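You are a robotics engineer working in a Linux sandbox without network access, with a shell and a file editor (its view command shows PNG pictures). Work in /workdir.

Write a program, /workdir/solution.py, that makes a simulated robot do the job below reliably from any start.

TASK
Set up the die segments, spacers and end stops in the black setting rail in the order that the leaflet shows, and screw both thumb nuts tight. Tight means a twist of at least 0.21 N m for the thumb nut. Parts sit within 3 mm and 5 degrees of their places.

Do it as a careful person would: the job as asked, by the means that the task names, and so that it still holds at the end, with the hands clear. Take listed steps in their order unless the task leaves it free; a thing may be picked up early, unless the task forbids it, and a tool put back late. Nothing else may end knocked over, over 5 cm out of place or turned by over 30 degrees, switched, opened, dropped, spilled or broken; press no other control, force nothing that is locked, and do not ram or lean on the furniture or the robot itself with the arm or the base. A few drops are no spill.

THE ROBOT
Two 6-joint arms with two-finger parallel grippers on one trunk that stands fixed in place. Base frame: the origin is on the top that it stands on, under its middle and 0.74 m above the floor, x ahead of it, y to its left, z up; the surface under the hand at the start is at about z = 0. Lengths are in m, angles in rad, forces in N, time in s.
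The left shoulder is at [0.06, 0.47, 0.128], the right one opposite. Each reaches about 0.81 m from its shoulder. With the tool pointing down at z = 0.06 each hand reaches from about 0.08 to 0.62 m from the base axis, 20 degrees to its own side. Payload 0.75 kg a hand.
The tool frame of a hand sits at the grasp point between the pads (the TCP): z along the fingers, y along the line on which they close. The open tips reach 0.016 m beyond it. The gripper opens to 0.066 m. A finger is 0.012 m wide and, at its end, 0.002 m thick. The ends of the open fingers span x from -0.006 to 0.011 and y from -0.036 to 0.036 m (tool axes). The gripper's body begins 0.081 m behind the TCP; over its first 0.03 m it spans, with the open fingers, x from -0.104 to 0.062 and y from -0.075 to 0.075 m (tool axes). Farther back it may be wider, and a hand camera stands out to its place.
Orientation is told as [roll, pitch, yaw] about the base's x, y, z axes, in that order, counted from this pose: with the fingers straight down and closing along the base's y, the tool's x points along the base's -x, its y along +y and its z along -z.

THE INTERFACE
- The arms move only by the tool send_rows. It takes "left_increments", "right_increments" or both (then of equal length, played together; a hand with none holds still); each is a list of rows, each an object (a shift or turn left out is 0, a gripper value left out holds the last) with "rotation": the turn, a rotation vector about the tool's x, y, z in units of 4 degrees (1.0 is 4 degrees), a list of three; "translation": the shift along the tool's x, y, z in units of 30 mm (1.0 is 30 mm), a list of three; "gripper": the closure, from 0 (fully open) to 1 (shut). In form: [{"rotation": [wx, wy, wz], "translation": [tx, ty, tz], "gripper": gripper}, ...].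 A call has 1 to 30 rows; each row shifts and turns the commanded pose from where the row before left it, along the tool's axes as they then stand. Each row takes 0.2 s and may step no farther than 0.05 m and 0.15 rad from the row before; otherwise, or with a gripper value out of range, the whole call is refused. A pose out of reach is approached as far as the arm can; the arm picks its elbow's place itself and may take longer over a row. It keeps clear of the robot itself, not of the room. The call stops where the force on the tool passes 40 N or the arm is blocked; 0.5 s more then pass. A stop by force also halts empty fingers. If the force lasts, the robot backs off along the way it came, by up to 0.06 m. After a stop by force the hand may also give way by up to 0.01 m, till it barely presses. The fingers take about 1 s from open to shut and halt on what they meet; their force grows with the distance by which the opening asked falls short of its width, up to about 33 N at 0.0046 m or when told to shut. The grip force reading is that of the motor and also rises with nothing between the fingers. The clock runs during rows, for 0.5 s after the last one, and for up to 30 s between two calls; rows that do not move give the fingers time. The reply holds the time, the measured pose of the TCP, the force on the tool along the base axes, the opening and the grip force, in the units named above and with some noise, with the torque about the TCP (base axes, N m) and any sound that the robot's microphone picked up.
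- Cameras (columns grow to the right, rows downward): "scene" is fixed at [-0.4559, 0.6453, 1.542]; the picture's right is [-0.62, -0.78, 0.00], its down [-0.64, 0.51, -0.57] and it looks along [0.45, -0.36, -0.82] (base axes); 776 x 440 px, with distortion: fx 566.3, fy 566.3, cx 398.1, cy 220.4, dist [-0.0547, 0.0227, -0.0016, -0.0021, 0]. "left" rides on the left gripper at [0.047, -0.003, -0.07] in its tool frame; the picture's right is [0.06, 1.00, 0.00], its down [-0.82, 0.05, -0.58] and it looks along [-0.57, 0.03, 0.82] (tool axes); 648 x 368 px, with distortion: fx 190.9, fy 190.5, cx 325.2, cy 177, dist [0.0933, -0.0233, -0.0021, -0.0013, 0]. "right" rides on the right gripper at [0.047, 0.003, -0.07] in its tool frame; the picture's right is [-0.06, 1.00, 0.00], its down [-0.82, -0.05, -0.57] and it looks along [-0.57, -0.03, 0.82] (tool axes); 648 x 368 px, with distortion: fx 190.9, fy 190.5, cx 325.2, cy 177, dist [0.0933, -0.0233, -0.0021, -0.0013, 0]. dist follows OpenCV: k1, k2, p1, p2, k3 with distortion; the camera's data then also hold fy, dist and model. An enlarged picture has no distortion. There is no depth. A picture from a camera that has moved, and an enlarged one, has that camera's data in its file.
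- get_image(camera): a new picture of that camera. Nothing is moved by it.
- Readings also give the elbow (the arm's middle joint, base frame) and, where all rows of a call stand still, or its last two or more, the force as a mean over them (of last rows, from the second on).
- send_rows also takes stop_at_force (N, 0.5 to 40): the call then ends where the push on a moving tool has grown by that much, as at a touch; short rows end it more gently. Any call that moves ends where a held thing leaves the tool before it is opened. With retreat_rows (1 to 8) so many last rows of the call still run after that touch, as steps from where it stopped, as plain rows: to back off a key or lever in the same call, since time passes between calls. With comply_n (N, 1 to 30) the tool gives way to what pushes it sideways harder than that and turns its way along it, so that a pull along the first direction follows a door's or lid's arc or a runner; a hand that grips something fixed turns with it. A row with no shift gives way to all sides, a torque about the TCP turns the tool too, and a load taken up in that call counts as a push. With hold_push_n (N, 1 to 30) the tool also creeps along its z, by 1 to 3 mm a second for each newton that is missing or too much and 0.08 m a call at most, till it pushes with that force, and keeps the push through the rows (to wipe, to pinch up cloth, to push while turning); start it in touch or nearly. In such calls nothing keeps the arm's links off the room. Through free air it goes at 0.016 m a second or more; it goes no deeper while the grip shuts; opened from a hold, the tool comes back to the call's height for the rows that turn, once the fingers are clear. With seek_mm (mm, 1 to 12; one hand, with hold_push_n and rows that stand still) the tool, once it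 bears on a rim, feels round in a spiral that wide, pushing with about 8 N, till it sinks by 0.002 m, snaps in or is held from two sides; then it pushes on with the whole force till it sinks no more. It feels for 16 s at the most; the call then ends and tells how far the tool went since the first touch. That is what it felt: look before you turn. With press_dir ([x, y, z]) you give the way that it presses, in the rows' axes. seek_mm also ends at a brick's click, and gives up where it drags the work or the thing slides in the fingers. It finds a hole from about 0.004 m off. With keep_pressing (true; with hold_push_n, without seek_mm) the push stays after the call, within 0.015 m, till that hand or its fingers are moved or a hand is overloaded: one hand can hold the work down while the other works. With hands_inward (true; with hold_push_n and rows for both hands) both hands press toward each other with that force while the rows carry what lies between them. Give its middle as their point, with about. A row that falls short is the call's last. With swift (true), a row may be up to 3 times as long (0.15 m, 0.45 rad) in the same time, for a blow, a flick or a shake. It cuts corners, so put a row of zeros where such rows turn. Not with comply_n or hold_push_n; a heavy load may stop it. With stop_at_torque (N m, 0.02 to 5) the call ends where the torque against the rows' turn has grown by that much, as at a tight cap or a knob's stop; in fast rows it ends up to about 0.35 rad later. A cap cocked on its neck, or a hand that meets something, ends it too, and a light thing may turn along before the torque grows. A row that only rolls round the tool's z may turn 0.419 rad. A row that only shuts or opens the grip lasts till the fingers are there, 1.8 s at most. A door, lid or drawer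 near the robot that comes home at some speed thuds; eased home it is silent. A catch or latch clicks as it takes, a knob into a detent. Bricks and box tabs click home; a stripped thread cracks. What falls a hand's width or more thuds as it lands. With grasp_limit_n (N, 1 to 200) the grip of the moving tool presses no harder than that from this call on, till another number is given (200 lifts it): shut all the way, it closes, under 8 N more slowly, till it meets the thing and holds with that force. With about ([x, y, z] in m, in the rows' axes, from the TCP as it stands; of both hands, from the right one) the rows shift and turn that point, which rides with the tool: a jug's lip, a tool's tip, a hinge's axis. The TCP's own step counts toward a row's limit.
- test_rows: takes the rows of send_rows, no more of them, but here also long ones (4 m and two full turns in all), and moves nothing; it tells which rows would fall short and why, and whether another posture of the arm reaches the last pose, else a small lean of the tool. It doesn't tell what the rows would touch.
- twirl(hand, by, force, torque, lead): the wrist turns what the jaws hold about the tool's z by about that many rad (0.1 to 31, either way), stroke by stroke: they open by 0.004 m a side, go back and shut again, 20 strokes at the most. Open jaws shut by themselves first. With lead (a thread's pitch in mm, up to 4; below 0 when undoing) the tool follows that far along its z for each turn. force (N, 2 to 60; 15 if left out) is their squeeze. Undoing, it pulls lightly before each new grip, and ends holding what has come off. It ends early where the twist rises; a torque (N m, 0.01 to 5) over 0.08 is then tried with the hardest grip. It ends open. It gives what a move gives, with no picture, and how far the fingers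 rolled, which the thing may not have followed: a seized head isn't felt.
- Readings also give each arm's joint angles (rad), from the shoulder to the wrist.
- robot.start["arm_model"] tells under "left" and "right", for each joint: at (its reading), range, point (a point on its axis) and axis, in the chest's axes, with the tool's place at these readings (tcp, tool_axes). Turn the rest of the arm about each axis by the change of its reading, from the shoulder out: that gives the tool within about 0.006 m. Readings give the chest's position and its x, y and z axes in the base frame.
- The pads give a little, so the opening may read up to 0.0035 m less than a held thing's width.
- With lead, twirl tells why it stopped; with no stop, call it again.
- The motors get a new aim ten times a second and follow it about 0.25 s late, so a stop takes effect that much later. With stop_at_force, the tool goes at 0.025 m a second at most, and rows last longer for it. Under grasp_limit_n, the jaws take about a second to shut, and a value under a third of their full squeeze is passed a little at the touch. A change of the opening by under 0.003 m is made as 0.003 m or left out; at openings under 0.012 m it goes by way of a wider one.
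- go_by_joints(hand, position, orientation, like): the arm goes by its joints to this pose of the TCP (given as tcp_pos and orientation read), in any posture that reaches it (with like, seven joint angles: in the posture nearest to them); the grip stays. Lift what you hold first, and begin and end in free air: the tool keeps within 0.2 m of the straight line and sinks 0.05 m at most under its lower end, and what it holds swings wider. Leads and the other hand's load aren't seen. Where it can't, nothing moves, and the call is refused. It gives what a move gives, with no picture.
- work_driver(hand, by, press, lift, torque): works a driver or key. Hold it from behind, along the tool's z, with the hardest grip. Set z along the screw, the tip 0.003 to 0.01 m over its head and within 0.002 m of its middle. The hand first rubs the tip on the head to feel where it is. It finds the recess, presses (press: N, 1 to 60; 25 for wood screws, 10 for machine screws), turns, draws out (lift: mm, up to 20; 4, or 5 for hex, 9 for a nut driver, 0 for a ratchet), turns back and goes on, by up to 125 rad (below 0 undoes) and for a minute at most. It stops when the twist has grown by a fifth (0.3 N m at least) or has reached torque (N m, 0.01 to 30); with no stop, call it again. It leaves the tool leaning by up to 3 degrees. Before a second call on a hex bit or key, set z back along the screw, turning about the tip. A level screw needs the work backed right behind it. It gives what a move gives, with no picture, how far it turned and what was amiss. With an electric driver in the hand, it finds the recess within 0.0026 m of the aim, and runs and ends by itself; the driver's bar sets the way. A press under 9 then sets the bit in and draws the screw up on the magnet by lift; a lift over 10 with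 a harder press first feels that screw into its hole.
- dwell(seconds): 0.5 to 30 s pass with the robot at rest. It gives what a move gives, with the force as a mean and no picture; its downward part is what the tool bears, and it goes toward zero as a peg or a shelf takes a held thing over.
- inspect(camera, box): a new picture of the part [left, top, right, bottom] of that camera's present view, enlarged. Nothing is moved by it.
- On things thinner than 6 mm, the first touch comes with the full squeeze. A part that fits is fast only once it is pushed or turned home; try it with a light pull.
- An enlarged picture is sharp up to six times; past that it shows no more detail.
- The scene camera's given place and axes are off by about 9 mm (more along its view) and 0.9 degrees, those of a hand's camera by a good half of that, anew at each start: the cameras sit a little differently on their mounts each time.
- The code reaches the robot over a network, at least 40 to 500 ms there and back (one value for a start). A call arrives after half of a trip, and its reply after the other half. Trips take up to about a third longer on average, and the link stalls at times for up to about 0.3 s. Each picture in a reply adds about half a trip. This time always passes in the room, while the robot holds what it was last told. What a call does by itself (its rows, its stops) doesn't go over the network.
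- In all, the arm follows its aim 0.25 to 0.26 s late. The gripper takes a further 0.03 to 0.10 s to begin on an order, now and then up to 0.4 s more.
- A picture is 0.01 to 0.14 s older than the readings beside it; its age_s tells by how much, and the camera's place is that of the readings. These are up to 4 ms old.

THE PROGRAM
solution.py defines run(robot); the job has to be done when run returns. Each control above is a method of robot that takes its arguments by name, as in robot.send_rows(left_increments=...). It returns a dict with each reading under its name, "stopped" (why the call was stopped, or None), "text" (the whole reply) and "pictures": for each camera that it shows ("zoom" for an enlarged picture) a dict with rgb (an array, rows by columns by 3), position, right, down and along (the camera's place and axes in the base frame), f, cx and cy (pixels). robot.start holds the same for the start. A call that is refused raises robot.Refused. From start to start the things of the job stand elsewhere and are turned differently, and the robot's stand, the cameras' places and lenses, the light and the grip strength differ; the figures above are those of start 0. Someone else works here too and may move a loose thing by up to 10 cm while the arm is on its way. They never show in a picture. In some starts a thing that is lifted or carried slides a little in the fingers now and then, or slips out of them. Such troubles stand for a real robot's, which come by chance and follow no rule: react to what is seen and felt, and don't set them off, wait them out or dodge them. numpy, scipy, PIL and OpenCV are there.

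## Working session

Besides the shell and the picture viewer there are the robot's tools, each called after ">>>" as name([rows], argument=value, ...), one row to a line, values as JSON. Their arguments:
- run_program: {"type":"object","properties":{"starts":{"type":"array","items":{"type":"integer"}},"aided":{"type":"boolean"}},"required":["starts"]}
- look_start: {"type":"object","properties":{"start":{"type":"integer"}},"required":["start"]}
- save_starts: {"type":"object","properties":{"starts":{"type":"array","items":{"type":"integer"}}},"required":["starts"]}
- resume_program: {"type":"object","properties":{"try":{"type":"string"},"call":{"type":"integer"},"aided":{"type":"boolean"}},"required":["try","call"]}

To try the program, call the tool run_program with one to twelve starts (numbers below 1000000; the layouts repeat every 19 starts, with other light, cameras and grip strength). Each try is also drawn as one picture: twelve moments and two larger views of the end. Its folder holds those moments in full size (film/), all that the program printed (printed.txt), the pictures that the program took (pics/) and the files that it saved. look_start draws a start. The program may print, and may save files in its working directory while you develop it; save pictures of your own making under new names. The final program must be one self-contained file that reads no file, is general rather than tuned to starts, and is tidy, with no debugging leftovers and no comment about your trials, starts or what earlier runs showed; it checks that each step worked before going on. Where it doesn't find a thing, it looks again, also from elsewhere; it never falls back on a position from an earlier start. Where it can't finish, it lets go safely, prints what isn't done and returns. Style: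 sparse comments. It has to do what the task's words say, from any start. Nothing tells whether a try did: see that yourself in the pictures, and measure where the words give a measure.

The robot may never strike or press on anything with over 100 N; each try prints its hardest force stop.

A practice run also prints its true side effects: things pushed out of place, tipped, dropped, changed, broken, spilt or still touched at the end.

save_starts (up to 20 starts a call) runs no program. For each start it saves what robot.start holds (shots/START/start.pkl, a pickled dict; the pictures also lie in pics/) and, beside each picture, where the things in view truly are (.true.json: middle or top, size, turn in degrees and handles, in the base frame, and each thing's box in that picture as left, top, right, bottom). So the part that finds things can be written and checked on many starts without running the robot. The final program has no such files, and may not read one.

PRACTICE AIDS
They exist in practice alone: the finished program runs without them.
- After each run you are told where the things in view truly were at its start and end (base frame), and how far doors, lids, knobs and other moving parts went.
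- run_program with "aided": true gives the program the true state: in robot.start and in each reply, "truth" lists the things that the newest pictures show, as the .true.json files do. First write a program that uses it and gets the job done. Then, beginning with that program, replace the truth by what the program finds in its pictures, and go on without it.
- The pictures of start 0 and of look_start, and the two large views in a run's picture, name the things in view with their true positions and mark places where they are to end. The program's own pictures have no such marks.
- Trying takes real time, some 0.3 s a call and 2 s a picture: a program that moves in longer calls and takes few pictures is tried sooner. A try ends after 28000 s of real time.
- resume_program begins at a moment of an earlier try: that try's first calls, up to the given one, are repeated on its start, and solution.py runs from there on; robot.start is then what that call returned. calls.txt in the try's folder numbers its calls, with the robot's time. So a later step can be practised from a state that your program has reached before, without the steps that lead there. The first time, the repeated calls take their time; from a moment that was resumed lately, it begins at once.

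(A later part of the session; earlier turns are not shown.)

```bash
        roll = np.sin(slope) * np.sin(q[3]) * np.sin(q[4])
        pitch = np.sin(slope) * np.cos(q[3]) * np.cos(q[4]) + np.cos(slope) * np.sin(q[4])
        return self.x[6:12] + (0, 0, 0, self.x[18] * roll, self.x[19] * pitch, 0)

    def _stretch(self, upper, lower):
        return pose(self.x[20] * upper[:3, 2] + self.x[21] * lower[:3, 2] + self.x[22] * upper[:3, 1])

    def flange(self, q):
        upper, lower, flange = chain(q + self._bend(q))
        return self.base @ self._stretch(upper, lower) @ flange

    def camera(self, q):
        return self.flange(q) @ self.mount

    def tool(self, q):
        return self.camera(q) @ inv(self.camera_in_tool)

    def joints(self, tool):
        flange = inv(self.base) @ tool @ self.camera_in_tool @ inv(self.mount)
        q = unchain(inv(self._stretch(*chain(unchain(flange))[:2])) @ flange)
        return q - self._bend(q - self.x[6:12])

    def add(self, view, fit):
        floor = np.diag([0.25 ** 2] * 3 + [0.001 ** 2] * 3)
        covariance = np.linalg.inv(fit.information + 1e-6 * np.eye(6)) + floor
        self.sightings.append((view.q, inv(fit.T) @ view.T, np.linalg.cholesky(np.linalg.inv(covariance)).T))

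    def solve(self):
        qs, seen, weights = map(np.array, zip(*self.sightings))

        def misses(scaled):
            self._adopt(scaled * self.SLACK)
            cameras = np.array([self.camera(q) for q in qs])
            turns = rotvec(cameras[:, :3, :3] @ seen[:, :3, :3].transpose(0, 2, 1))
            errors = (weights @ np.c_[cameras[:, :3, 3] - seen[:, :3, 3], turns][..., None])[..., 0]
            return np.r_[(errors / (1 + (errors ** 2).sum(1, keepdims=True) / 25) ** 0.25).ravel(), scaled]

        best = least_squares(misses, self.x / self.SLACK, method="lm", ftol=1e-4).x
        return norm(misses(best)[:-len(best)].reshape(-1, 6))


class Friction:
    """Learns by how much each joint's command has to lead it, either way."""

    def __init__(self):
        self.trim = np.zeros((6, 2))
        self.doubt = np.tile(np.diag([0.004 ** 2, 0.003 ** 2]), (6, 1, 1))

    def lead(self, q, way):
        load = max(5.1 * np.sin(q[1] + 0.2) + 3.5 * np.sin(q[1] + q[2]), 0)
        middle = np.array([0, 0.002 - 0.0018 * load, 0, 0, 0, 0]) + self.trim[:, 0]
        half = np.array([0.0025, 0.006 + 0.0018 * load, 0.01, 0.004, 0.004, 0.003]) + self.trim[:, 1]
        return middle + way * np.maximum(half, 0.001)

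    def forget(self, middle, half=0.0):
        self.doubt = self.doubt + np.diag([middle ** 2, half ** 2])

    def learn(self, way, shortfall):
        for j in np.flatnonzero(np.abs(way) > 0.9):
            row = np.array([1, way[j]])
            gain = self.doubt[j] @ row / (row @ self.doubt[j] @ row + 0.0025 ** 2)
            self.trim[j] += gain * np.clip(shortfall[j], -0.04, 0.04)
            self.doubt[j] -= np.outer(gain, row @ self.doubt[j])


class Arm:
    def __init__(self, robot, side):
        self.robot, self.side = robot, side
        self.sign = 1 if side == "left" else -1
        start = robot.start
        self.shoulder = pose(1000 * np.add(start["chest position"], start["arm_model"][side]["point"][1]))
        self.other = None
        self.friction = Friction()
        self.note(start)
        self.command = self.read
        view = View(start["pictures"][side])
        self.lens, self.table = start["pictures"][side], view.table_colour()
        self.cal = Calibration(self.shoulder, inv(self.read) @ view.read)

    def note(self, reply):
        side = self.side
        if side + "_tcp_pos" in reply:
            self.read = pose(1000 * np.array(reply[side + "_tcp_pos"]), turn(*reply[side + "_orientation"]) @ DOWN)
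            self.q = unchain(inv(self.shoulder) @ self.read)
            self.opening = 1000 * reply[side + "_gripper_width"]
            self.force = np.array(reply[side + "_wrist_force"])

    def call(self, control, **arguments):
        reply = getattr(self.robot, control)(**arguments)
        self.note(reply)
        self.other.note(reply)
        return reply

    @property
    def tool(self):
        return self.cal.tool(self.q)

    @property
    def base(self):
        return self.cal.base[:3, 3]

    def reach(self, tool):
        """Joint angles for the tool pose, or None where the arm would be at a limit."""
        q = self.cal.joints(tool)
        return q if (q > JOINT_LOW).all() and (q < JOINT_HIGH).all() and q[2] > 0.5 else None

    def bodies(self):
        upper, lower, _ = chain(self.q)
        return [Body(UPPER_LINK, self.cal.base @ upper), Body(LOWER_LINK, self.cal.base @ lower),
                Body(PALM, self.tool), Body(make_fingers(round(self.opening)), self.tool, 3)]

    def restart(self):
        """After a stop, or a move that was not made of rows, rows count from the measured pose."""
        self.command = self.read
        self.friction.trim[:, 0] = 0
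        self.friction.forget(0.006)

    def play(self, commands, rest=0, grip=None, **options):
        """Sends the arm through these joint angles; tells why it stopped, if it did."""
        rows = []
        for q in commands:
            goal = self.shoulder @ chain(q)[2]
            step = apart(goal, self.command)
            count = int(max(norm(step[:3]) / 48, norm(step[3:]) / 0.145)) + 1
            for _ in range(count):
                shift, spin = step.reshape(2, 3) / count @ self.command[:3, :3]
                rows.append({"translation": (shift / 30).tolist(), "rotation": (spin / (4 * DEG)).tolist()})
                self.command = nudge(self.command, step / count, self.command[:3, 3])
            self.command = goal
        if grip is not None:
            rows = rows or [{}]
            rows[0]["gripper"] = float(np.clip(1 - grip / FULL_OPENING, 0, 1))
        rows += [{"translation": [0, 0, 0]}] * rest
        for i in range(0, len(rows), 30):
            reply = self.call("send_rows", **{self.side + "_increments": rows[i:i + 30]}, **options)
            if reply["stopped"] or "out of reach" in reply["text"]:
                self.restart()
                return reply["stopped"] or "out of reach"
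        return None

    def follow(self, path, rest=0, free=True, **options):
        """Moves along joint goals, leading each joint by its friction."""
        commands, last = [], self.q
        for q in path:
            way = np.clip((q - last) / 0.0015, -1, 1)
            commands.append(q + self.friction.lead(q, way))
            last = q
        travelled = min(np.abs(last - self.q).max(), 1)
        self.friction.forget(0.0007 + 0.003 * travelled, 0.0005 + 0.002 * travelled)
        stopped = self.play(commands, rest, **options)
        if free and not stopped:
            self.friction.learn(way, last - self.q)
        return stopped

    def swing(self, goal, pace=40.0, **options):
        """Moves through free air, round the arm's base and without winding up the wrist."""
        ends = []
        for q in (self.q, goal):
            T = chain(q)[2]
            back = rot(-q[0] * EZ)
            ends.append(np.r_[back @ T[:3, 3], back @ T[:3, 2], q[0], q[5]])

        def between(share):
            state = ends[0] + share * (ends[1] - ends[0])
            z = unit(state[3:6])
            x = unit(np.cross(EY, z))
            q = unchain(pose(R=rot(state[6] * EZ)) @ pose(state[:3], np.c_[x, np.cross(z, x), z]))
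            return np.r_[q[:5], state[7]]

        knots = [chain(between(share))[2] for share in np.linspace(0, 1, 7)]
        steps = np.array([apart(b, a) for a, b in zip(knots, knots[1:])])
        count = int(max(norm(steps[:, :3]).sum() / pace, norm(steps[:, 3:]).sum() / 0.125)) + 1
        speeds = np.r_[0.4, np.ones(count - 1), 0.5, 0.15]
        stopped = self.follow([between(share) for share in np.cumsum(speeds) / speeds.sum()], 1, **options)
        if stopped:
            raise Failed(f"the {self.side} arm was stopped: {stopped}")

    def glide(self, tool, pace=12.0, **options):
        """Moves the tool in a straight line."""
        start = self.tool
        step = apart(tool, start)
        count = int(max(norm(step[:3]) / pace, norm(step[3:]) / 0.08)) + 1
        path = [self.cal.joints(nudge(start, step * (i + 1) / count, start[:3, 3])) for i in range(count)]
        return self.follow(path, int(count > 1), **options)

    def settle(self, tool, point=(0, 0, 0), across=0.6, height=1.5, tries=8, free=True):
        """Corrects until a point that rides with the tool is where the pose puts it."""
        for attempt in range(tries + 1):
            now = self.tool
            miss = at(tool, point) - at(now, point)
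            good = norm(miss[:2]) < across * (1 + 0.1 * attempt) and abs(miss[2]) < height
            if good and norm(rotvec(tool @ inv(now))) < 1.2 * DEG:
                break
            if attempt == tries or self.glide(tool, free=free):
                break
        return miss

    def photo(self, target=None, radius=50.0):
        """A picture of the hand's camera, enlarged round the target if there is one."""
        if target is None:
            view = View(self.call("get_image", camera=self.side)["pictures"][self.side])
            colour = view.table_colour()
            self.table = self.table if colour is None else colour
        else:
            lens = self.lens
            local = at(inv(self.cal.camera(self.q)), target + radius * sphere(30))
            flat = np.clip(local[:, :2] / np.maximum(local[:, 2:], 10), (-1.5, -1), (1.5, 1))
            flat *= 1 + np.polyval([lens["dist"][1], lens["dist"][0], 0], (flat ** 2).sum(1))[:, None]
            uv, size = flat * lens["f"] + (lens["cx"], lens["cy"]), np.array(lens["rgb"].shape[1::-1])
            low = np.clip(uv.min(0), 0, size - 40)
            box = [int(v) for v in (*low, *np.clip(uv.max(0), low + 40, size))]
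            view = View(self.call("inspect", camera=self.side, box=box)["pictures"]["zoom"])
        view.q = unchain(inv(self.shoulder) @ view.read @ inv(self.cal.mount0))
        view.table = self.table
        self.register(view)
        return view

    def register(self, view):
        view.T = self.cal.camera(view.q)
        view.screens = [Body(make_fingers(round(self.opening)), self.cal.tool(view.q), 1.0),
                        Body(UPPER_LINK, self.cal.base @ chain(view.q)[0]), *self.other.bodies()]

    def find_fingers(self, views):
        """Measures where the camera sits relative to the open fingers."""
        fingers = make_fingers(FULL_OPENING)
        for view in views:
            view.T, view.screens = self.cal.mount0, []
        shifts = np.array([pose(p) for p in lattice(*[spread(-16, 16, 1.6)] * 2, spread(-15, 15, 3))])
        guesses = best_poses(Body(fingers, pose(4 * EX)), shifts, views, 3.0, 3)
        fit = max((Fit(fingers, T, views, (), [10] * 3 + [0.01] * 3, (3, 1.5, 0.7, 0.4)) for T in guesses),
                  key=lambda fit: fit.support)
        self.cal.camera_in_tool = inv(fit.T) @ self.cal.mount0
        return fit.support


E
cat > w/src/g_cal.py <<'E'
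# ---------------------------------------------------------------- calibration

# Hand poses of the left arm, in the robot's axes: x from the rail, y, z, and roll, pitch, yaw in degrees.
SURVEY = [(-60, 70, 190, -10, -25, -10), (-10, 110, 180, -15, 10, -100), (-150, 90, 180, 0, 15, -70),
          (-130, 230, 150, 10, -20, 15), (20, 230, 190, 0, -15, 40), (-110, 330, 200, -15, 10, 50),
          (-20, 300, 140, 10, 20, -110), (50, 380, 200, 15, 10, -150), (40, 520, 180, -10, -15, -95),
          (-80, 500, 220, 0, 0, -25)]
PARK = (-40, 590, 230, 0, 0, -10)


def station(arm, rail_x, x, y, z, roll, pitch, yaw):
    """Joint angles for a pose given for the left arm in the robot's axes, mirrored for the right."""
    s = arm.sign
    T = pose((max(rail_x + x, 170), s * y, z), turn(s * roll * DEG, pitch * DEG, s * yaw * DEG) @ DOWN)
    while (q := unchain(inv(arm.shoulder) @ T))[2] < 0.6:
        T = pose(10 * unit(arm.shoulder[:3, 3] - T[:3, 3]) * (1, 1, 0)) @ T
    return q


def finger_photo(arm):
    return arm.photo(at(arm.tool, (0, 0, 12)), 30)


def find_rail(arm):
    """Puts the arm's base roughly into the rail's frame; gives the views that it took of the fingers."""
    finger_views = []
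    for x, y in ((280, 190), (220, 240), (340, 240), (260, 320)):
        arm.swing(station(arm, 0, x, y, 285, 0, 0, 0), grip=FULL_OPENING)
        finger_views.append(finger_photo(arm))
        arm.find_fingers(finger_views)
        view = arm.photo()
        view.screens = view.screens[:1]
        if view.table is None:
            continue
        fit = max((fit_fixture(view, T, 0.04) for T in fixture_guesses(view)), key=lambda fit: fit.support)
        if fit.support > 0.4 and fit.count > 300:
            heading = np.arctan2(fit.T[1, 0], fit.T[0, 0])
            level = turn(z=heading)
            rail = pose((view.eye - level @ at(inv(fit.T), view.eye)) * (1, 1, 0), level)
            arm.cal.rebase(inv(rail) @ arm.shoulder)
            arm.register(view)
            view.screens = view.screens[:1]
            arm.cal.add(view, fit_fixture(view, inv(rail) @ fit.T, 0.012))
            arm.cal.solve()
            return view, finger_views
    raise Failed("the setting rail was not found")


def calibrate(arm):
    """Looks over the arm's half of the table, refining its calibration; gives the views."""
    view, finger_views = find_rail(arm)
    views = [view]
    for number, place in enumerate(SURVEY):
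        arm.swing(station(arm, (arm.shoulder @ inv(arm.cal.base))[0, 3], *place))
        views.append(arm.photo())
        views[-1].screens = views[-1].screens[:2]
        fit = fit_fixture(views[-1], np.eye(4), 0.06 if len(arm.cal.sightings) < 4 else 0.024)
        if fit.support > 0.35 and fit.count > 150:
            arm.cal.add(views[-1], fit)
            arm.cal.solve()
        if number in (2, 5):
            finger_views.append(finger_photo(arm))
    if arm.find_fingers(finger_views) < 0.4 or (arm.cal.solve() < 8).sum() < 6:
        raise Failed(f"the {arm.side} arm could not be calibrated")
    arm.park = station(arm, (arm.shoulder @ inv(arm.cal.base))[0, 3], *PARK)
    arm.swing(arm.park)
    return views


E
cat > w/t_survey.py <<'E'
import pickle, time
def sight(arm,target,az,el,dist,roll_pref):
    d=np.array([np.cos(az)*np.cos(el),np.sin(az)*np.cos(el),np.sin(el)]); best=None
    cam=arm.cal.camera_in_tool[:3,3]; ray=unit(np.array([8,0,16])-cam)
    for yaw in np.arange(0,360,30)*DEG:
        R=turn(z=yaw)@DOWN; R=Rotation.align_vectors([-d],[R@ray])[0].as_matrix()@R
        T=pose(target+dist*d-R@cam,R); q=arm.reach(T)
        if q is None or T[2,3]<120 or T[1,3]>130: continue
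        c=np.arccos(-R[2,2])*2+abs(q[5]-arm.q[5])*.5
        if norm((T[:3,3]-arm.base)[:2])<170: continue
        if best is None or c<best[0]: best=(c,q)
    return best
def run(robot):
    t0=time.time(); cv2.setNumThreads(1)
    L,R=Arm(robot,'left'),Arm(robot,'right'); L.other=R; R.other=L
    truth={}
    def rec(d):
        for t in d.get('truth',[]): truth[t['name'],round(t['centre'][0]*50),round(t['centre'][1]*50)]=t
        return d
    oc=Arm.call; Arm.call=lambda s,c,**k: rec(oc(s,c,**k)); rec(robot.start)
    of=fit_fixture
    def ff(v,T,w):
        f=of(v,T,w); print('fx',f.count,round(f.support,2),np.round(apart(inv(f.T)@v.T,v.T)*[1,1,1,57,57,57],1)); return f
    globals()['fit_fixture']=ff
    R.swing(station(R,340,*PARK))
    V={}
    for a in (L,R):
        V[a]=calibrate(a); c=a.cal
        print(a.side,np.round(c.solve(),1),'\n x',np.round(c.x/c.SLACK,1),'\n tool in flange',np.round(apart(c.mount@inv(c.camera_in_tool),np.eye(4))*[1,1,1,57,57,57],2),'rail',np.round((a.shoulder@inv(c.base))[:3,3],1),time.time()-t0,time.process_time())
    for a in V:
        for v in V[a]: a.register(v)
    es=[t['centre'] for t in truth.values() if t['name']=='end stop']; W=inv(pose([round(es[0][0]*1000+42.5,-1),round((max(e[1] for e in es))*1000-442,-1),0],turn(z=-np.pi/2)))
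    Z=[]
    if ZOOM:
      things=[at(W,np.array(t['centre'])*1000) for t in truth.values() if t['name']!='leaflet']; dirs=[[] for t in things]
      for a in (L,R):
        mine=[i for i in np.argsort([p[0]*a.sign for p in things]) if norm(things[i]-a.base)<=norm(things[i]-a.other.base)]
        for i in mine:
            while len(dirs[i])<3:
                o=[]
                for az in np.arange(0,360,45)*DEG:
                    for el in (50*DEG,70*DEG):
                        d=np.array([np.cos(az)*np.cos(el),np.sin(az)*np.cos(el),np.sin(el)])
                        if any(d@e>np.cos(32*DEG) for e in dirs[i]): continue
                        b=sight(a,things[i],az,el,230,0)
                        if b: o.append((b[0]+el+np.abs(b[1]-a.q)[:3].sum(),b[1]))
                if not o: break
                a.swing(min(o,key=lambda b:b[0])[1]); w=a.photo(); V[a].append(w); n=len(dirs[i])
                for k in mine:
                    d=w.eye-things[k]
                    if len(dirs[k])<3 and norm(d)<330 and all(unit(d)@e<np.cos(28*DEG) for e in dirs[k]) and w.sees(things[k]+32*sphere(20)).mean()>.9:
                        dirs[k].append(unit(d)); Z.append(a.photo(things[k],48))
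                if len(dirs[i])==n: break
        a.swing(a.park)
    def pk(v): return dict(rgb=cv2.imencode('.png',v.rgb)[1],f=v.f,centre=v.centre,size=v.size,wide=v.valid is not None,T=v.T,q=v.q,table=v.table,screens=[(b.shape.name,b.T,b.margin) for b in v.screens])
    pickle.dump(dict(W=W,truth=list(truth.values()),valid=V[L][0].valid,wide=[[pk(v) for v in V[a]] for a in V],zoom=[pk(v) for v in Z],cal=[a.cal.__dict__ for a in V]),open('survey.pkl','wb'))
    print(t0,time.time()-t0,time.process_time(),len(Z)); print('\n'*3000)
E
cat w/src/*.py w/t_survey.py > solution.py; echo "ZOOM=True" >> solution.py; python3 -c "import solution"; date
```

```text
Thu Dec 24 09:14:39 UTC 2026
```

>>> run_program(starts=[0], aided=true)

```text
start 0: the program ran to its end; ended at 220 s after 165 calls; force stops 0; side effects: none; picture: runs/007_start0/film.png
truly, at the start (base frame, m): end stop middle [0.318, 0.412, 0.047], turned -90.0 degrees; long yellow die segment middle [0.273, -0.101, 0.031], turned 38.0 degrees; short yellow die segment middle [0.317, 0.349, 0.044], turned -90.0 degrees; middle yellow die segment middle [0.265, 0.246, 0.031], turned 120.0 degrees; spacer block middle [0.264, 0.383, 0.022], turned -1.0 degrees; middle blue die segment middle [0.352, -0.242, 0.027], turned 26.0 degrees; long blue die segment middle [0.285, 0.074, 0.031], turned -58.0 degrees; short blue die segment middle [0.403, 0.371, 0.044], turned -90.0 degrees; spacer block middle [0.462, -0.305, 0.022], turned 9.0 degrees; short green die segment middle [0.317, -0.408, 0.044], turned -90.0 degrees; middle green die segment middle [0.205, -0.038, 0.031], turned 46.0 degrees; long green die segment middle [0.446, -0.114, 0.013], turned -112.0 degrees; end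 stop middle [0.318, -0.472, 0.047], turned -90.0 degrees; thumb nut middle [0.133, 0.124, 0.009], turned -127.0 degrees; thumb nut middle [0.514, -0.209, 0.009], turned -59.0 degrees; longest blue die segment middle [0.403, -0.337, 0.044], turned -90.0 degrees
truly, at the end (base frame, m): end stop middle [0.318, 0.412, 0.047], turned -90.0 degrees; long yellow die segment middle [0.273, -0.101, 0.031], turned 38.0 degrees; short yellow die segment middle [0.317, 0.349, 0.044], turned -90.0 degrees; middle yellow die segment middle [0.265, 0.246, 0.031], turned 120.0 degrees; spacer block middle [0.264, 0.383, 0.022], turned -1.0 degrees; middle blue die segment middle [0.352, -0.242, 0.027], turned 26.0 degrees; long blue die segment middle [0.285, 0.074, 0.031], turned -58.0 degrees; short blue die segment middle [0.403, 0.371, 0.044], turned -90.0 degrees; spacer block middle [0.462, -0.305, 0.022], turned 9.0 degrees; short green die segment middle [0.317, -0.408, 0.044], turned -90.0 degrees; middle green die segment middle [0.205, -0.038, 0.031], turned 46.0 degrees; long green die segment middle [0.446, -0.114, 0.013], turned -112.0 degrees; end stop middle [0.318, -0.472, 0.047], turned -90.0 degrees; thumb nut middle [0.133, 0.124, 0.009], turned -127.0 degrees; thumb nut middle [0.514, -0.209, 0.009], turned -59.0 degrees; longest green die segment middle [0.403, -0.46, 0.044], turned -90.0 degrees
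```

```bash
cd /workdir; grep -v '^$' runs/007_start0/printed.txt
```

```text
fx 939 0.74 [-463.3 -308.5   12.2   -4.6    0.    90.3]
fx 950 0.57 [-472.7 -294.1    7.6   -7.4    0.5   89.9]
fx 941 0.78 [-4.611e+02 -3.121e+02  9.300e+00 -3.800e+00 -3.000e-01  9.040e+01]
fx 944 0.84 [-455.7 -318.8    3.3   -2.2   -0.7   90.7]
fx 952 0.65 [-474.8 -316.8    9.3   -4.8   -2.4   89.7]
fx 944 0.84 [-455.8 -317.2    4.1   -2.4   -0.5   90.7]
fx 946 0.84 [ 0.1  1.8  4.2 -1.2 -1.9  0. ]
fx 1135 0.67 [ 0.2 -1.8 -1.9  0.1 -0.6 -0.5]
fx 825 0.77 [ 1.5  2.1 -0.9 -0.5  0.   0. ]
fx 760 0.74 [ 0.5  0.3  0.4 -0.1 -0.1 -0. ]
fx 575 0.72 [-0.1 -0.9 -1.   0.2 -0.  -0. ]
fx 496 0.68 [-0.5  2.9  1.4 -0.7 -0.2  0. ]
fx 641 0.75 [ 0.8  0.4 -0.2 -0.1  0.2 -0.1]
fx 930 0.73 [-0.3  1.3  0.2 -0.2  0.  -0. ]
fx 548 0.81 [ 2.5 -3.7  3.5  1.   0.6 -0.1]
fx 906 0.63 [ 0.1  0.6 -0.2 -0.1  0.1 -0.1]
fx 284 0.64 [ 0.6  0.1  0.2 -0.1  0.2 -0. ]
left [1.  0.7 0.9 0.5 1.3 1.7 0.9 0.9 2.3 0.9 0.8] 
 x [-0.   0.2  0.  -1.4 -0.1 -0.1 -0.  -0.6 -1.1 -0.4 -0.1 -0.6  0.6  0.8
  0.1  0.9  0.2 -0.4 -0.2 -0.1  0.4  0.5 -0.5] 
 tool in flange [ 3.28 -1.09  1.07  0.22 -0.06  0.63] rail [360.9 -34.1   1.5] 37.28013896942139 4.417089748
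fx 1057 0.51 [-26.3  81.9   3.5  -2.3   7.1  90.8]
fx 1053 0.67 [-67.9  52.9   6.3  -1.1   1.4  90.3]
fx 1055 0.56 [-39.8  62.3  15.5  -1.4   3.8  90.8]
fx 1054 0.66 [-66.6  55.9   7.5  -1.4   1.8  90.3]
fx 1060 0.64 [-68.4  51.1   9.3  -0.8   1.4  90.4]
fx 1067 0.58 [-64.8  63.3   5.7  -1.8   3.1  90.4]
fx 1051 0.71 [-4.8 -0.8  6.3 -1.4 -0.2 -0.1]
fx 1155 0.6 [ 0.3  1.3 -1.  -0.3 -0.3  0.2]
fx 731 0.58 [ 8.7  0.7  0.9 -0.2  0.2 -0. ]
fx 771 0.62 [-1.1 -1.2 -1.2  0.3  0.   0. ]
fx 621 0.62 [-0.8 -2.4 -2.5  0.7  0.1  0.1]
fx 550 0.56 [-0.1  0.5  0.4  0.1  0.1 -0. ]
fx 687 0.61 [ 2.3  3.3  2.9 -1.   0.4  0.2]
fx 893 0.6 [ 4.3 -0.4  0.4 -0.2  0.5  0.1]
fx 660 0.7 [-3.2 -4.2  1.1  0.8 -0.6  0.1]
fx 1044 0.54 [-1.6 -0.2  2.1  0.1 -0.4  0. ]
fx 432 0.47 [-2.7  3.1  5.3 -0.9 -0.5 -0.2]
right [1.6 1.4 1.6 1.1 2.6 1.3 3.1 4.2 2.5 0.9 1.7] 
 x [-0.2  0.1  0.  -0.8 -0.1 -0.2 -0.  -0.4 -0.1  0.1  0.4 -0.4  1.1  0.8
 -0.6 -0.3  0.7 -0.3  0.   0.1  0.5 -0.4 -0.1] 
 tool in flange [ 4.41  0.41 -0.26 -0.09  0.06 -0.19] rail [ 3.563e+02 -2.820e+01  1.000e-01] 74.71492123603821 8.096423033
1798103692.3112166 207.99898147583008 11.479170435 53
```

```bash
cd /workdir && ls && ls w w/src runs && wc -l w/src/*.py && cat w/src/a_geom.py w/src/b_shapes.py
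```

```text
pics
runs
shots
solution.py
start0
w
runs:
002_start1
003_start1
004_start2
004_start3
005_start2
005_start3
006_start9
007_start0

w:
005_start2.cam
005_start2.cam2
005_start3.cam
005_start3.cam2
D.pkl
base.py
c1.py
c2.py
f1.py
f2.py
f3.py
f4.py
g.png
geo.py
grid.py
h.png
k1.py
k2.py
k3.py
kin.pkl
m0.png
m1.png
m1.py
m2.png
m3.png
mont.py
plot.py
src
t_survey.py
tr.py
v1.py
v2.py

w/src:
a_geom.py
b_shapes.py
c_vision.py
e_arm.py
g_cal.py
   85 w/src/a_geom.py
  209 w/src/b_shapes.py
  202 w/src/c_vision.py
  291 w/src/e_arm.py
   69 w/src/g_cal.py
  856 total
"""Sets up die segments, spacers and end stops in the setting rail and tightens the thumb nuts.

Each arm calibrates itself against the rail. The parts are found by fitting their shapes to the
hand cameras' pictures, and are regripped on the table where one grip cannot bring them home.
Lengths are in mm. The world frame is the rail's: x along it from left to right, y away from
the robot, z up from the table.
"""
import itertools
from functools import cached_property, lru_cache

import cv2
import numpy as np
from scipy import ndimage, sparse
from scipy.optimize import least_squares
from scipy.spatial import ConvexHull
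from scipy.spatial.transform import Rotation

EX, EY, EZ = np.eye(3)
DEG = np.pi / 180


class Failed(Exception):
    """A step did not work out."""


# ---------------------------------------------------------------- geometry

def norm(v):
    return np.linalg.norm(v, axis=-1)


def unit(v):
    return v / (norm(v)[..., None] + 1e-12)


def rot(vector):
    return cv2.Rodrigues(np.array(vector, float))[0]


def rotvec(T):
    return Rotation.from_matrix(T[..., :3, :3]).as_rotvec()


def turn(x=0.0, y=0.0, z=0.0):
    return rot(z * EZ) @ rot(y * EY) @ rot(x * EX)


def pose(p=(0, 0, 0), R=np.eye(3)):
    T = np.eye(4)
    T[:3, :3], T[:3, 3] = R, p
    return T


def inv(T):
    return pose(-T[:3, 3] @ T[:3, :3], T[:3, :3].T)


def at(T, points):
    return np.asarray(points) @ T[:3, :3].T + T[:3, 3]


def nudge(T, step, pivot):
    """T shifted by step[:3] and turned by step[3:] about the pivot."""
    R = rot(step[3:])
    return pose(pivot + step[:3] + R @ (T[:3, 3] - pivot), R @ T[:3, :3])


def apart(A, B):
    return np.r_[A[:3, 3] - B[:3, 3], rotvec(A @ inv(B))]


def lattice(*axes):
    return np.stack(np.meshgrid(*axes, indexing="ij"), -1).reshape(-1, len(axes))


def spread(low, high, step):
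    return np.linspace(low, high, max(2, int(round((high - low) / step)) + 1))


def sphere(count):
    z = 1 - (2 * np.arange(count) + 1) / count
    angle = np.arange(count) * np.pi * (3 - np.sqrt(5))
    return np.c_[np.sqrt(1 - z * z)[:, None] * np.c_[np.cos(angle), np.sin(angle)], z]


# ---------------------------------------------------------------- shapes

def mirrored(half):
    return half + [(-y, z) for y, z in half[::-1] if y]


def circle(radius, z, count=16, x=0.0, y=0.0):
    angles = (np.arange(count) + 0.5) * 2 * np.pi / count
    return [(x + radius * np.cos(a), y + radius * np.sin(a), z) for a in angles]


class Shape:
    """Convex solids for hiding and collisions, edges for fitting, and paint for telling apart."""

    def __init__(self, name, colour="dark"):
        self.name, self.colour = name, colour
        self.band = None
        self.solids, self.corners, self.edges, self.cylinders = [], [], [], []

    def hull(self, points):
        points = np.array(points, float)
        self.solids.append(np.unique(ConvexHull(points).equations.round(5), axis=0))
        self.corners.append(points)
        return self

    def bar(self, profile, x0, x1):
        return self.hull([(x, y, z) for x in (x0, x1) for y, z in profile])

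    def box(self, xs, ys, zs):
        return self.hull(lattice(xs, ys, zs))

    def loop(self, points):
        self.edges += zip(points, points[1:] + points[:1])

    def outline(self, profile, x0, x1):
        self.edges += [((x0, y, z), (x1, y, z)) for y, z in profile]
        for x in (x0, x1):
            self.loop([(x, y, z) for y, z in profile])

    @cached_property
    def bounds(self):
        corners = np.concatenate(self.corners)
        return np.array([corners.min(0), corners.max(0)])

    @cached_property
    def middle(self):
        return self.bounds.mean(0)

    @cached_property
    def radius(self):
        return norm(np.concatenate(self.corners) - self.middle).max()

    @cached_property
    def lines(self):
        return np.array(self.edges, float)

    @cached_property
    def skin(self):
        """Points on the surface, some 4 mm apart, and their normals."""
        grid = lattice(*(spread(a + 1.5, b - 1.5, 4) for a, b in self.bounds.T))
        points, normals = [], []
        for planes in self.solids:
            for plane in planes:
                height = grid @ plane[:3] + plane[3]
                on = (grid - height[:, None] * plane[:3])[np.abs(height + 0.1) < 2]
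                on = on[(on @ planes[:, :3].T + planes[:, 3]).max(1) < 0.01]
                on = on[self.distance(on + 0.3 * plane[:3]) > 0.1]
                points += list(on)
                normals += [plane[:3]] * len(on)
        return np.array(points), np.array(normals)

    @cached_property
    def cloud(self):
        return np.concatenate([self.skin[0][::3], self.lines[:, 0], self.lines.mean(1)])

    def lines_from(self, eye):
        flanks = []
        for x, y, z0, z1, radius in self.cylinders:
            towards = np.arctan2(eye[1] - y, eye[0] - x)
            half = np.arccos(radius / max(radius, np.hypot(eye[0] - x, eye[1] - y)))
            flanks += [[(x + radius * np.cos(a), y + radius * np.sin(a), z) for z in (z0, z1)]
                       for a in (towards - half, towards + half)]
        return np.concatenate([self.lines, flanks]) if flanks else self.lines

    def distance(self, points):
        return np.min([(planes[:, :3] @ points.T + planes[:, 3:]).max(0) for planes in self.solids], 0)

    def hides(self, eye, points, margin=-0.15):
        rays = points - eye
        share = np.clip(rays @ (self.middle - eye) / (rays * rays).sum(1), 0, 1)
        near = norm(eye + share[:, None] * rays - self.middle) < self.radius + 2 * abs(margin)
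        hidden = np.zeros(len(points), bool)
        rays = rays[near].T
        for planes in self.solids if near.any() else ():
            slope = planes[:, :3] @ rays + 1e-9
            cut = (margin - planes[:, 3] - planes[:, :3] @ eye)[:, None] / slope
            enter = np.where(slope < 0, cut, 0).max(0, initial=0)
            hidden[near] |= enter < np.where(slope > 0, cut, 1).min(0, initial=1)
        return hidden


class Body:
    def __init__(self, shape, T=np.eye(4), margin=-0.15):
        self.shape, self.T, self.margin = shape, T, margin

    @property
    def middle(self):
        return at(self.T, self.shape.middle)

    def hides(self, eye, points):
        back = inv(self.T)
        return self.shape.hides(at(back, eye), at(back, points), self.margin)

    def distance(self, points):
        return self.shape.distance(at(inv(self.T), points))


TANG = [(5.5, 0), (6.2, 0.7)]
RAIL_TOP, STUD_X, STUD_TOP = 28.0, 159.8, 92.0


def make_die(colour, length):
    side, vee = {"yellow": (8, 4), "blue": (10, 6), "green": (12, 8)}[colour]
    side, end, root = side - 0.1, length / 2, 61 - 1.036 * vee
    die = Shape(f"{colour} {length} mm die segment")
    die.band = colour
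    shoulder = [(12.9, 15), (12.9, 22.8), (side, 26)]
    die.outline(mirrored(TANG + [(6.2, 15)] + shoulder + [(side, 61), (vee, 61), (0, root)]), -end, end)
    die.bar(mirrored(TANG + [(6.2, 20)]), -end, end).bar(mirrored(shoulder), -end, end)
    for s in (1, -1):
        die.bar([(-s, 20), (s * side, 20), (s * side, 61), (s * vee, 61), (-s, root - 1.036)], -end, end)
        die.loop([(x * (end - 0.8), s * side, z) for x, z in ((-1, 41.2), (1, 41.2), (1, 58), (-1, 58))])
    return die


def make_block(name, colour, length, tang, height):
    block, end = Shape(name, colour), length / 2
    block.outline(mirrored(TANG + [(6.2, tang), (12.9, tang), (12.9, height)]), -end, end)
    block.bar(mirrored(TANG + [(6.2, 20)]), -end, end)
    return block.box((-end, end), (-12.9, 12.9), (tang, height))


def make_stop():
    stop = make_block("end stop", "orange", 36, 8, 53.9)
    stop.loop(circle(4.8, 53.9))
    return stop


def make_nut():
    nut = Shape("thumb nut", "yellow")
    for radius, z, count in ((14.85, 18, 24), (14.85, 6, 24), (4.3, 18, 12)):
        nut.loop(circle(radius, z, count))
    nut.cylinders.append((0, 0, 6, 18, 14.85))
    return nut.hull(circle(14.85, 6) + circle(14.85, 18)).hull(circle(9, 0, 8) + circle(9, 7, 8))


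def add_channel(shape, x0, x1, middle):
    wall = [(24, 0), (24, 27.9), (7.9, 27.9), (6.8, 26.8)]
    shape.outline([(middle + y, z) for y, z in mirrored(wall + [(6.8, 10)])], x0, x1)
    shape.box((x0, x1), (middle - 24, middle + 24), (0, 10))
    for s in (1, -1):
        shape.bar([(middle + s * y, z) for y, z in wall + [(6.8, 0)]], x0, x1)


def make_rail():
    rail = Shape("rail")
    add_channel(rail, -190, 190, 0)
    rail.edges += [((-190, -24, z), (190, -24, z)) for z in (8, 24.6)]
    rail.edges.append(((-182, -24, 28), (-182, -9, 28)))
    for x, s in itertools.product((-120, 120), (1, -1)):
        lug = [(s * 24, 0), (s * 41.8, 0), (s * 41.8, 5.8), (s * 24, 5.8)]
        rail.bar(lug, x - 13.7, x + 13.7).outline(lug, x - 13.7, x + 13.7)
    for x in (-STUD_X, STUD_X):
        rail.cylinders.append((x, 0, 30, STUD_TOP - 2, 3.95))
        rail.hull(circle(3.9, 0, 8, x) + circle(3.9, STUD_TOP - 1, 8, x))
        rail.loop(circle(3.15, STUD_TOP, 12, x))
    return rail


def add_rack(shape, x0, x1):
    floor = mirrored([(18.5, 0), (18.5, 5.8)])
    shape.bar(floor, x0, x1).outline(floor, x0, x1)
    for middle in (-42.5, 42.5):
        add_channel(shape, x0, x1, middle)
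    return shape


@lru_cache(maxsize=None)
def make_fingers(opening):
    """The tool frame's origin lies between the fingers, 16 mm behind the middle of their tips."""
    fingers = Shape("fingers")
    tip = [(5, -0.15, 16), (-5, -0.15, 16), (5, 1.3, 16), (-5, 1.3, 16)]
    root = [(13, 4, -25), (-20, 4, -25), (13, 20, -25), (-20, 20, -25)]
    heel = [(20, 7.5, -60), (-30, 7.5, -60), (20, 34, -40), (-25, 34, -40)]
    for s in (1, -1):
        p = (np.array(tip + root + heel) + opening / 2 * EY) * (1, s, 1)
        fingers.hull(p[:8]).hull(p[4:])
        fingers.edges += [(p[0], p[1]), (p[1], p[5]), (p[2], p[6])]
    return fingers


COLOURS = ("yellow", "blue", "green")
DIES = {(colour, length): make_die(colour, length) for colour in COLOURS for length in (15, 25, 40, 60)}
SPACER, STOP, NUT = make_block("spacer", "dark", 20, 15, 42.8), make_stop(), make_nut()
RAIL = Body(make_rail())
RACKS = [Body(add_rack(Shape("rack"), x, x + 250)) for x in (-470, 220)]
FIXTURE = add_rack(add_rack(make_rail(), -470, -220), 220, 470)
```

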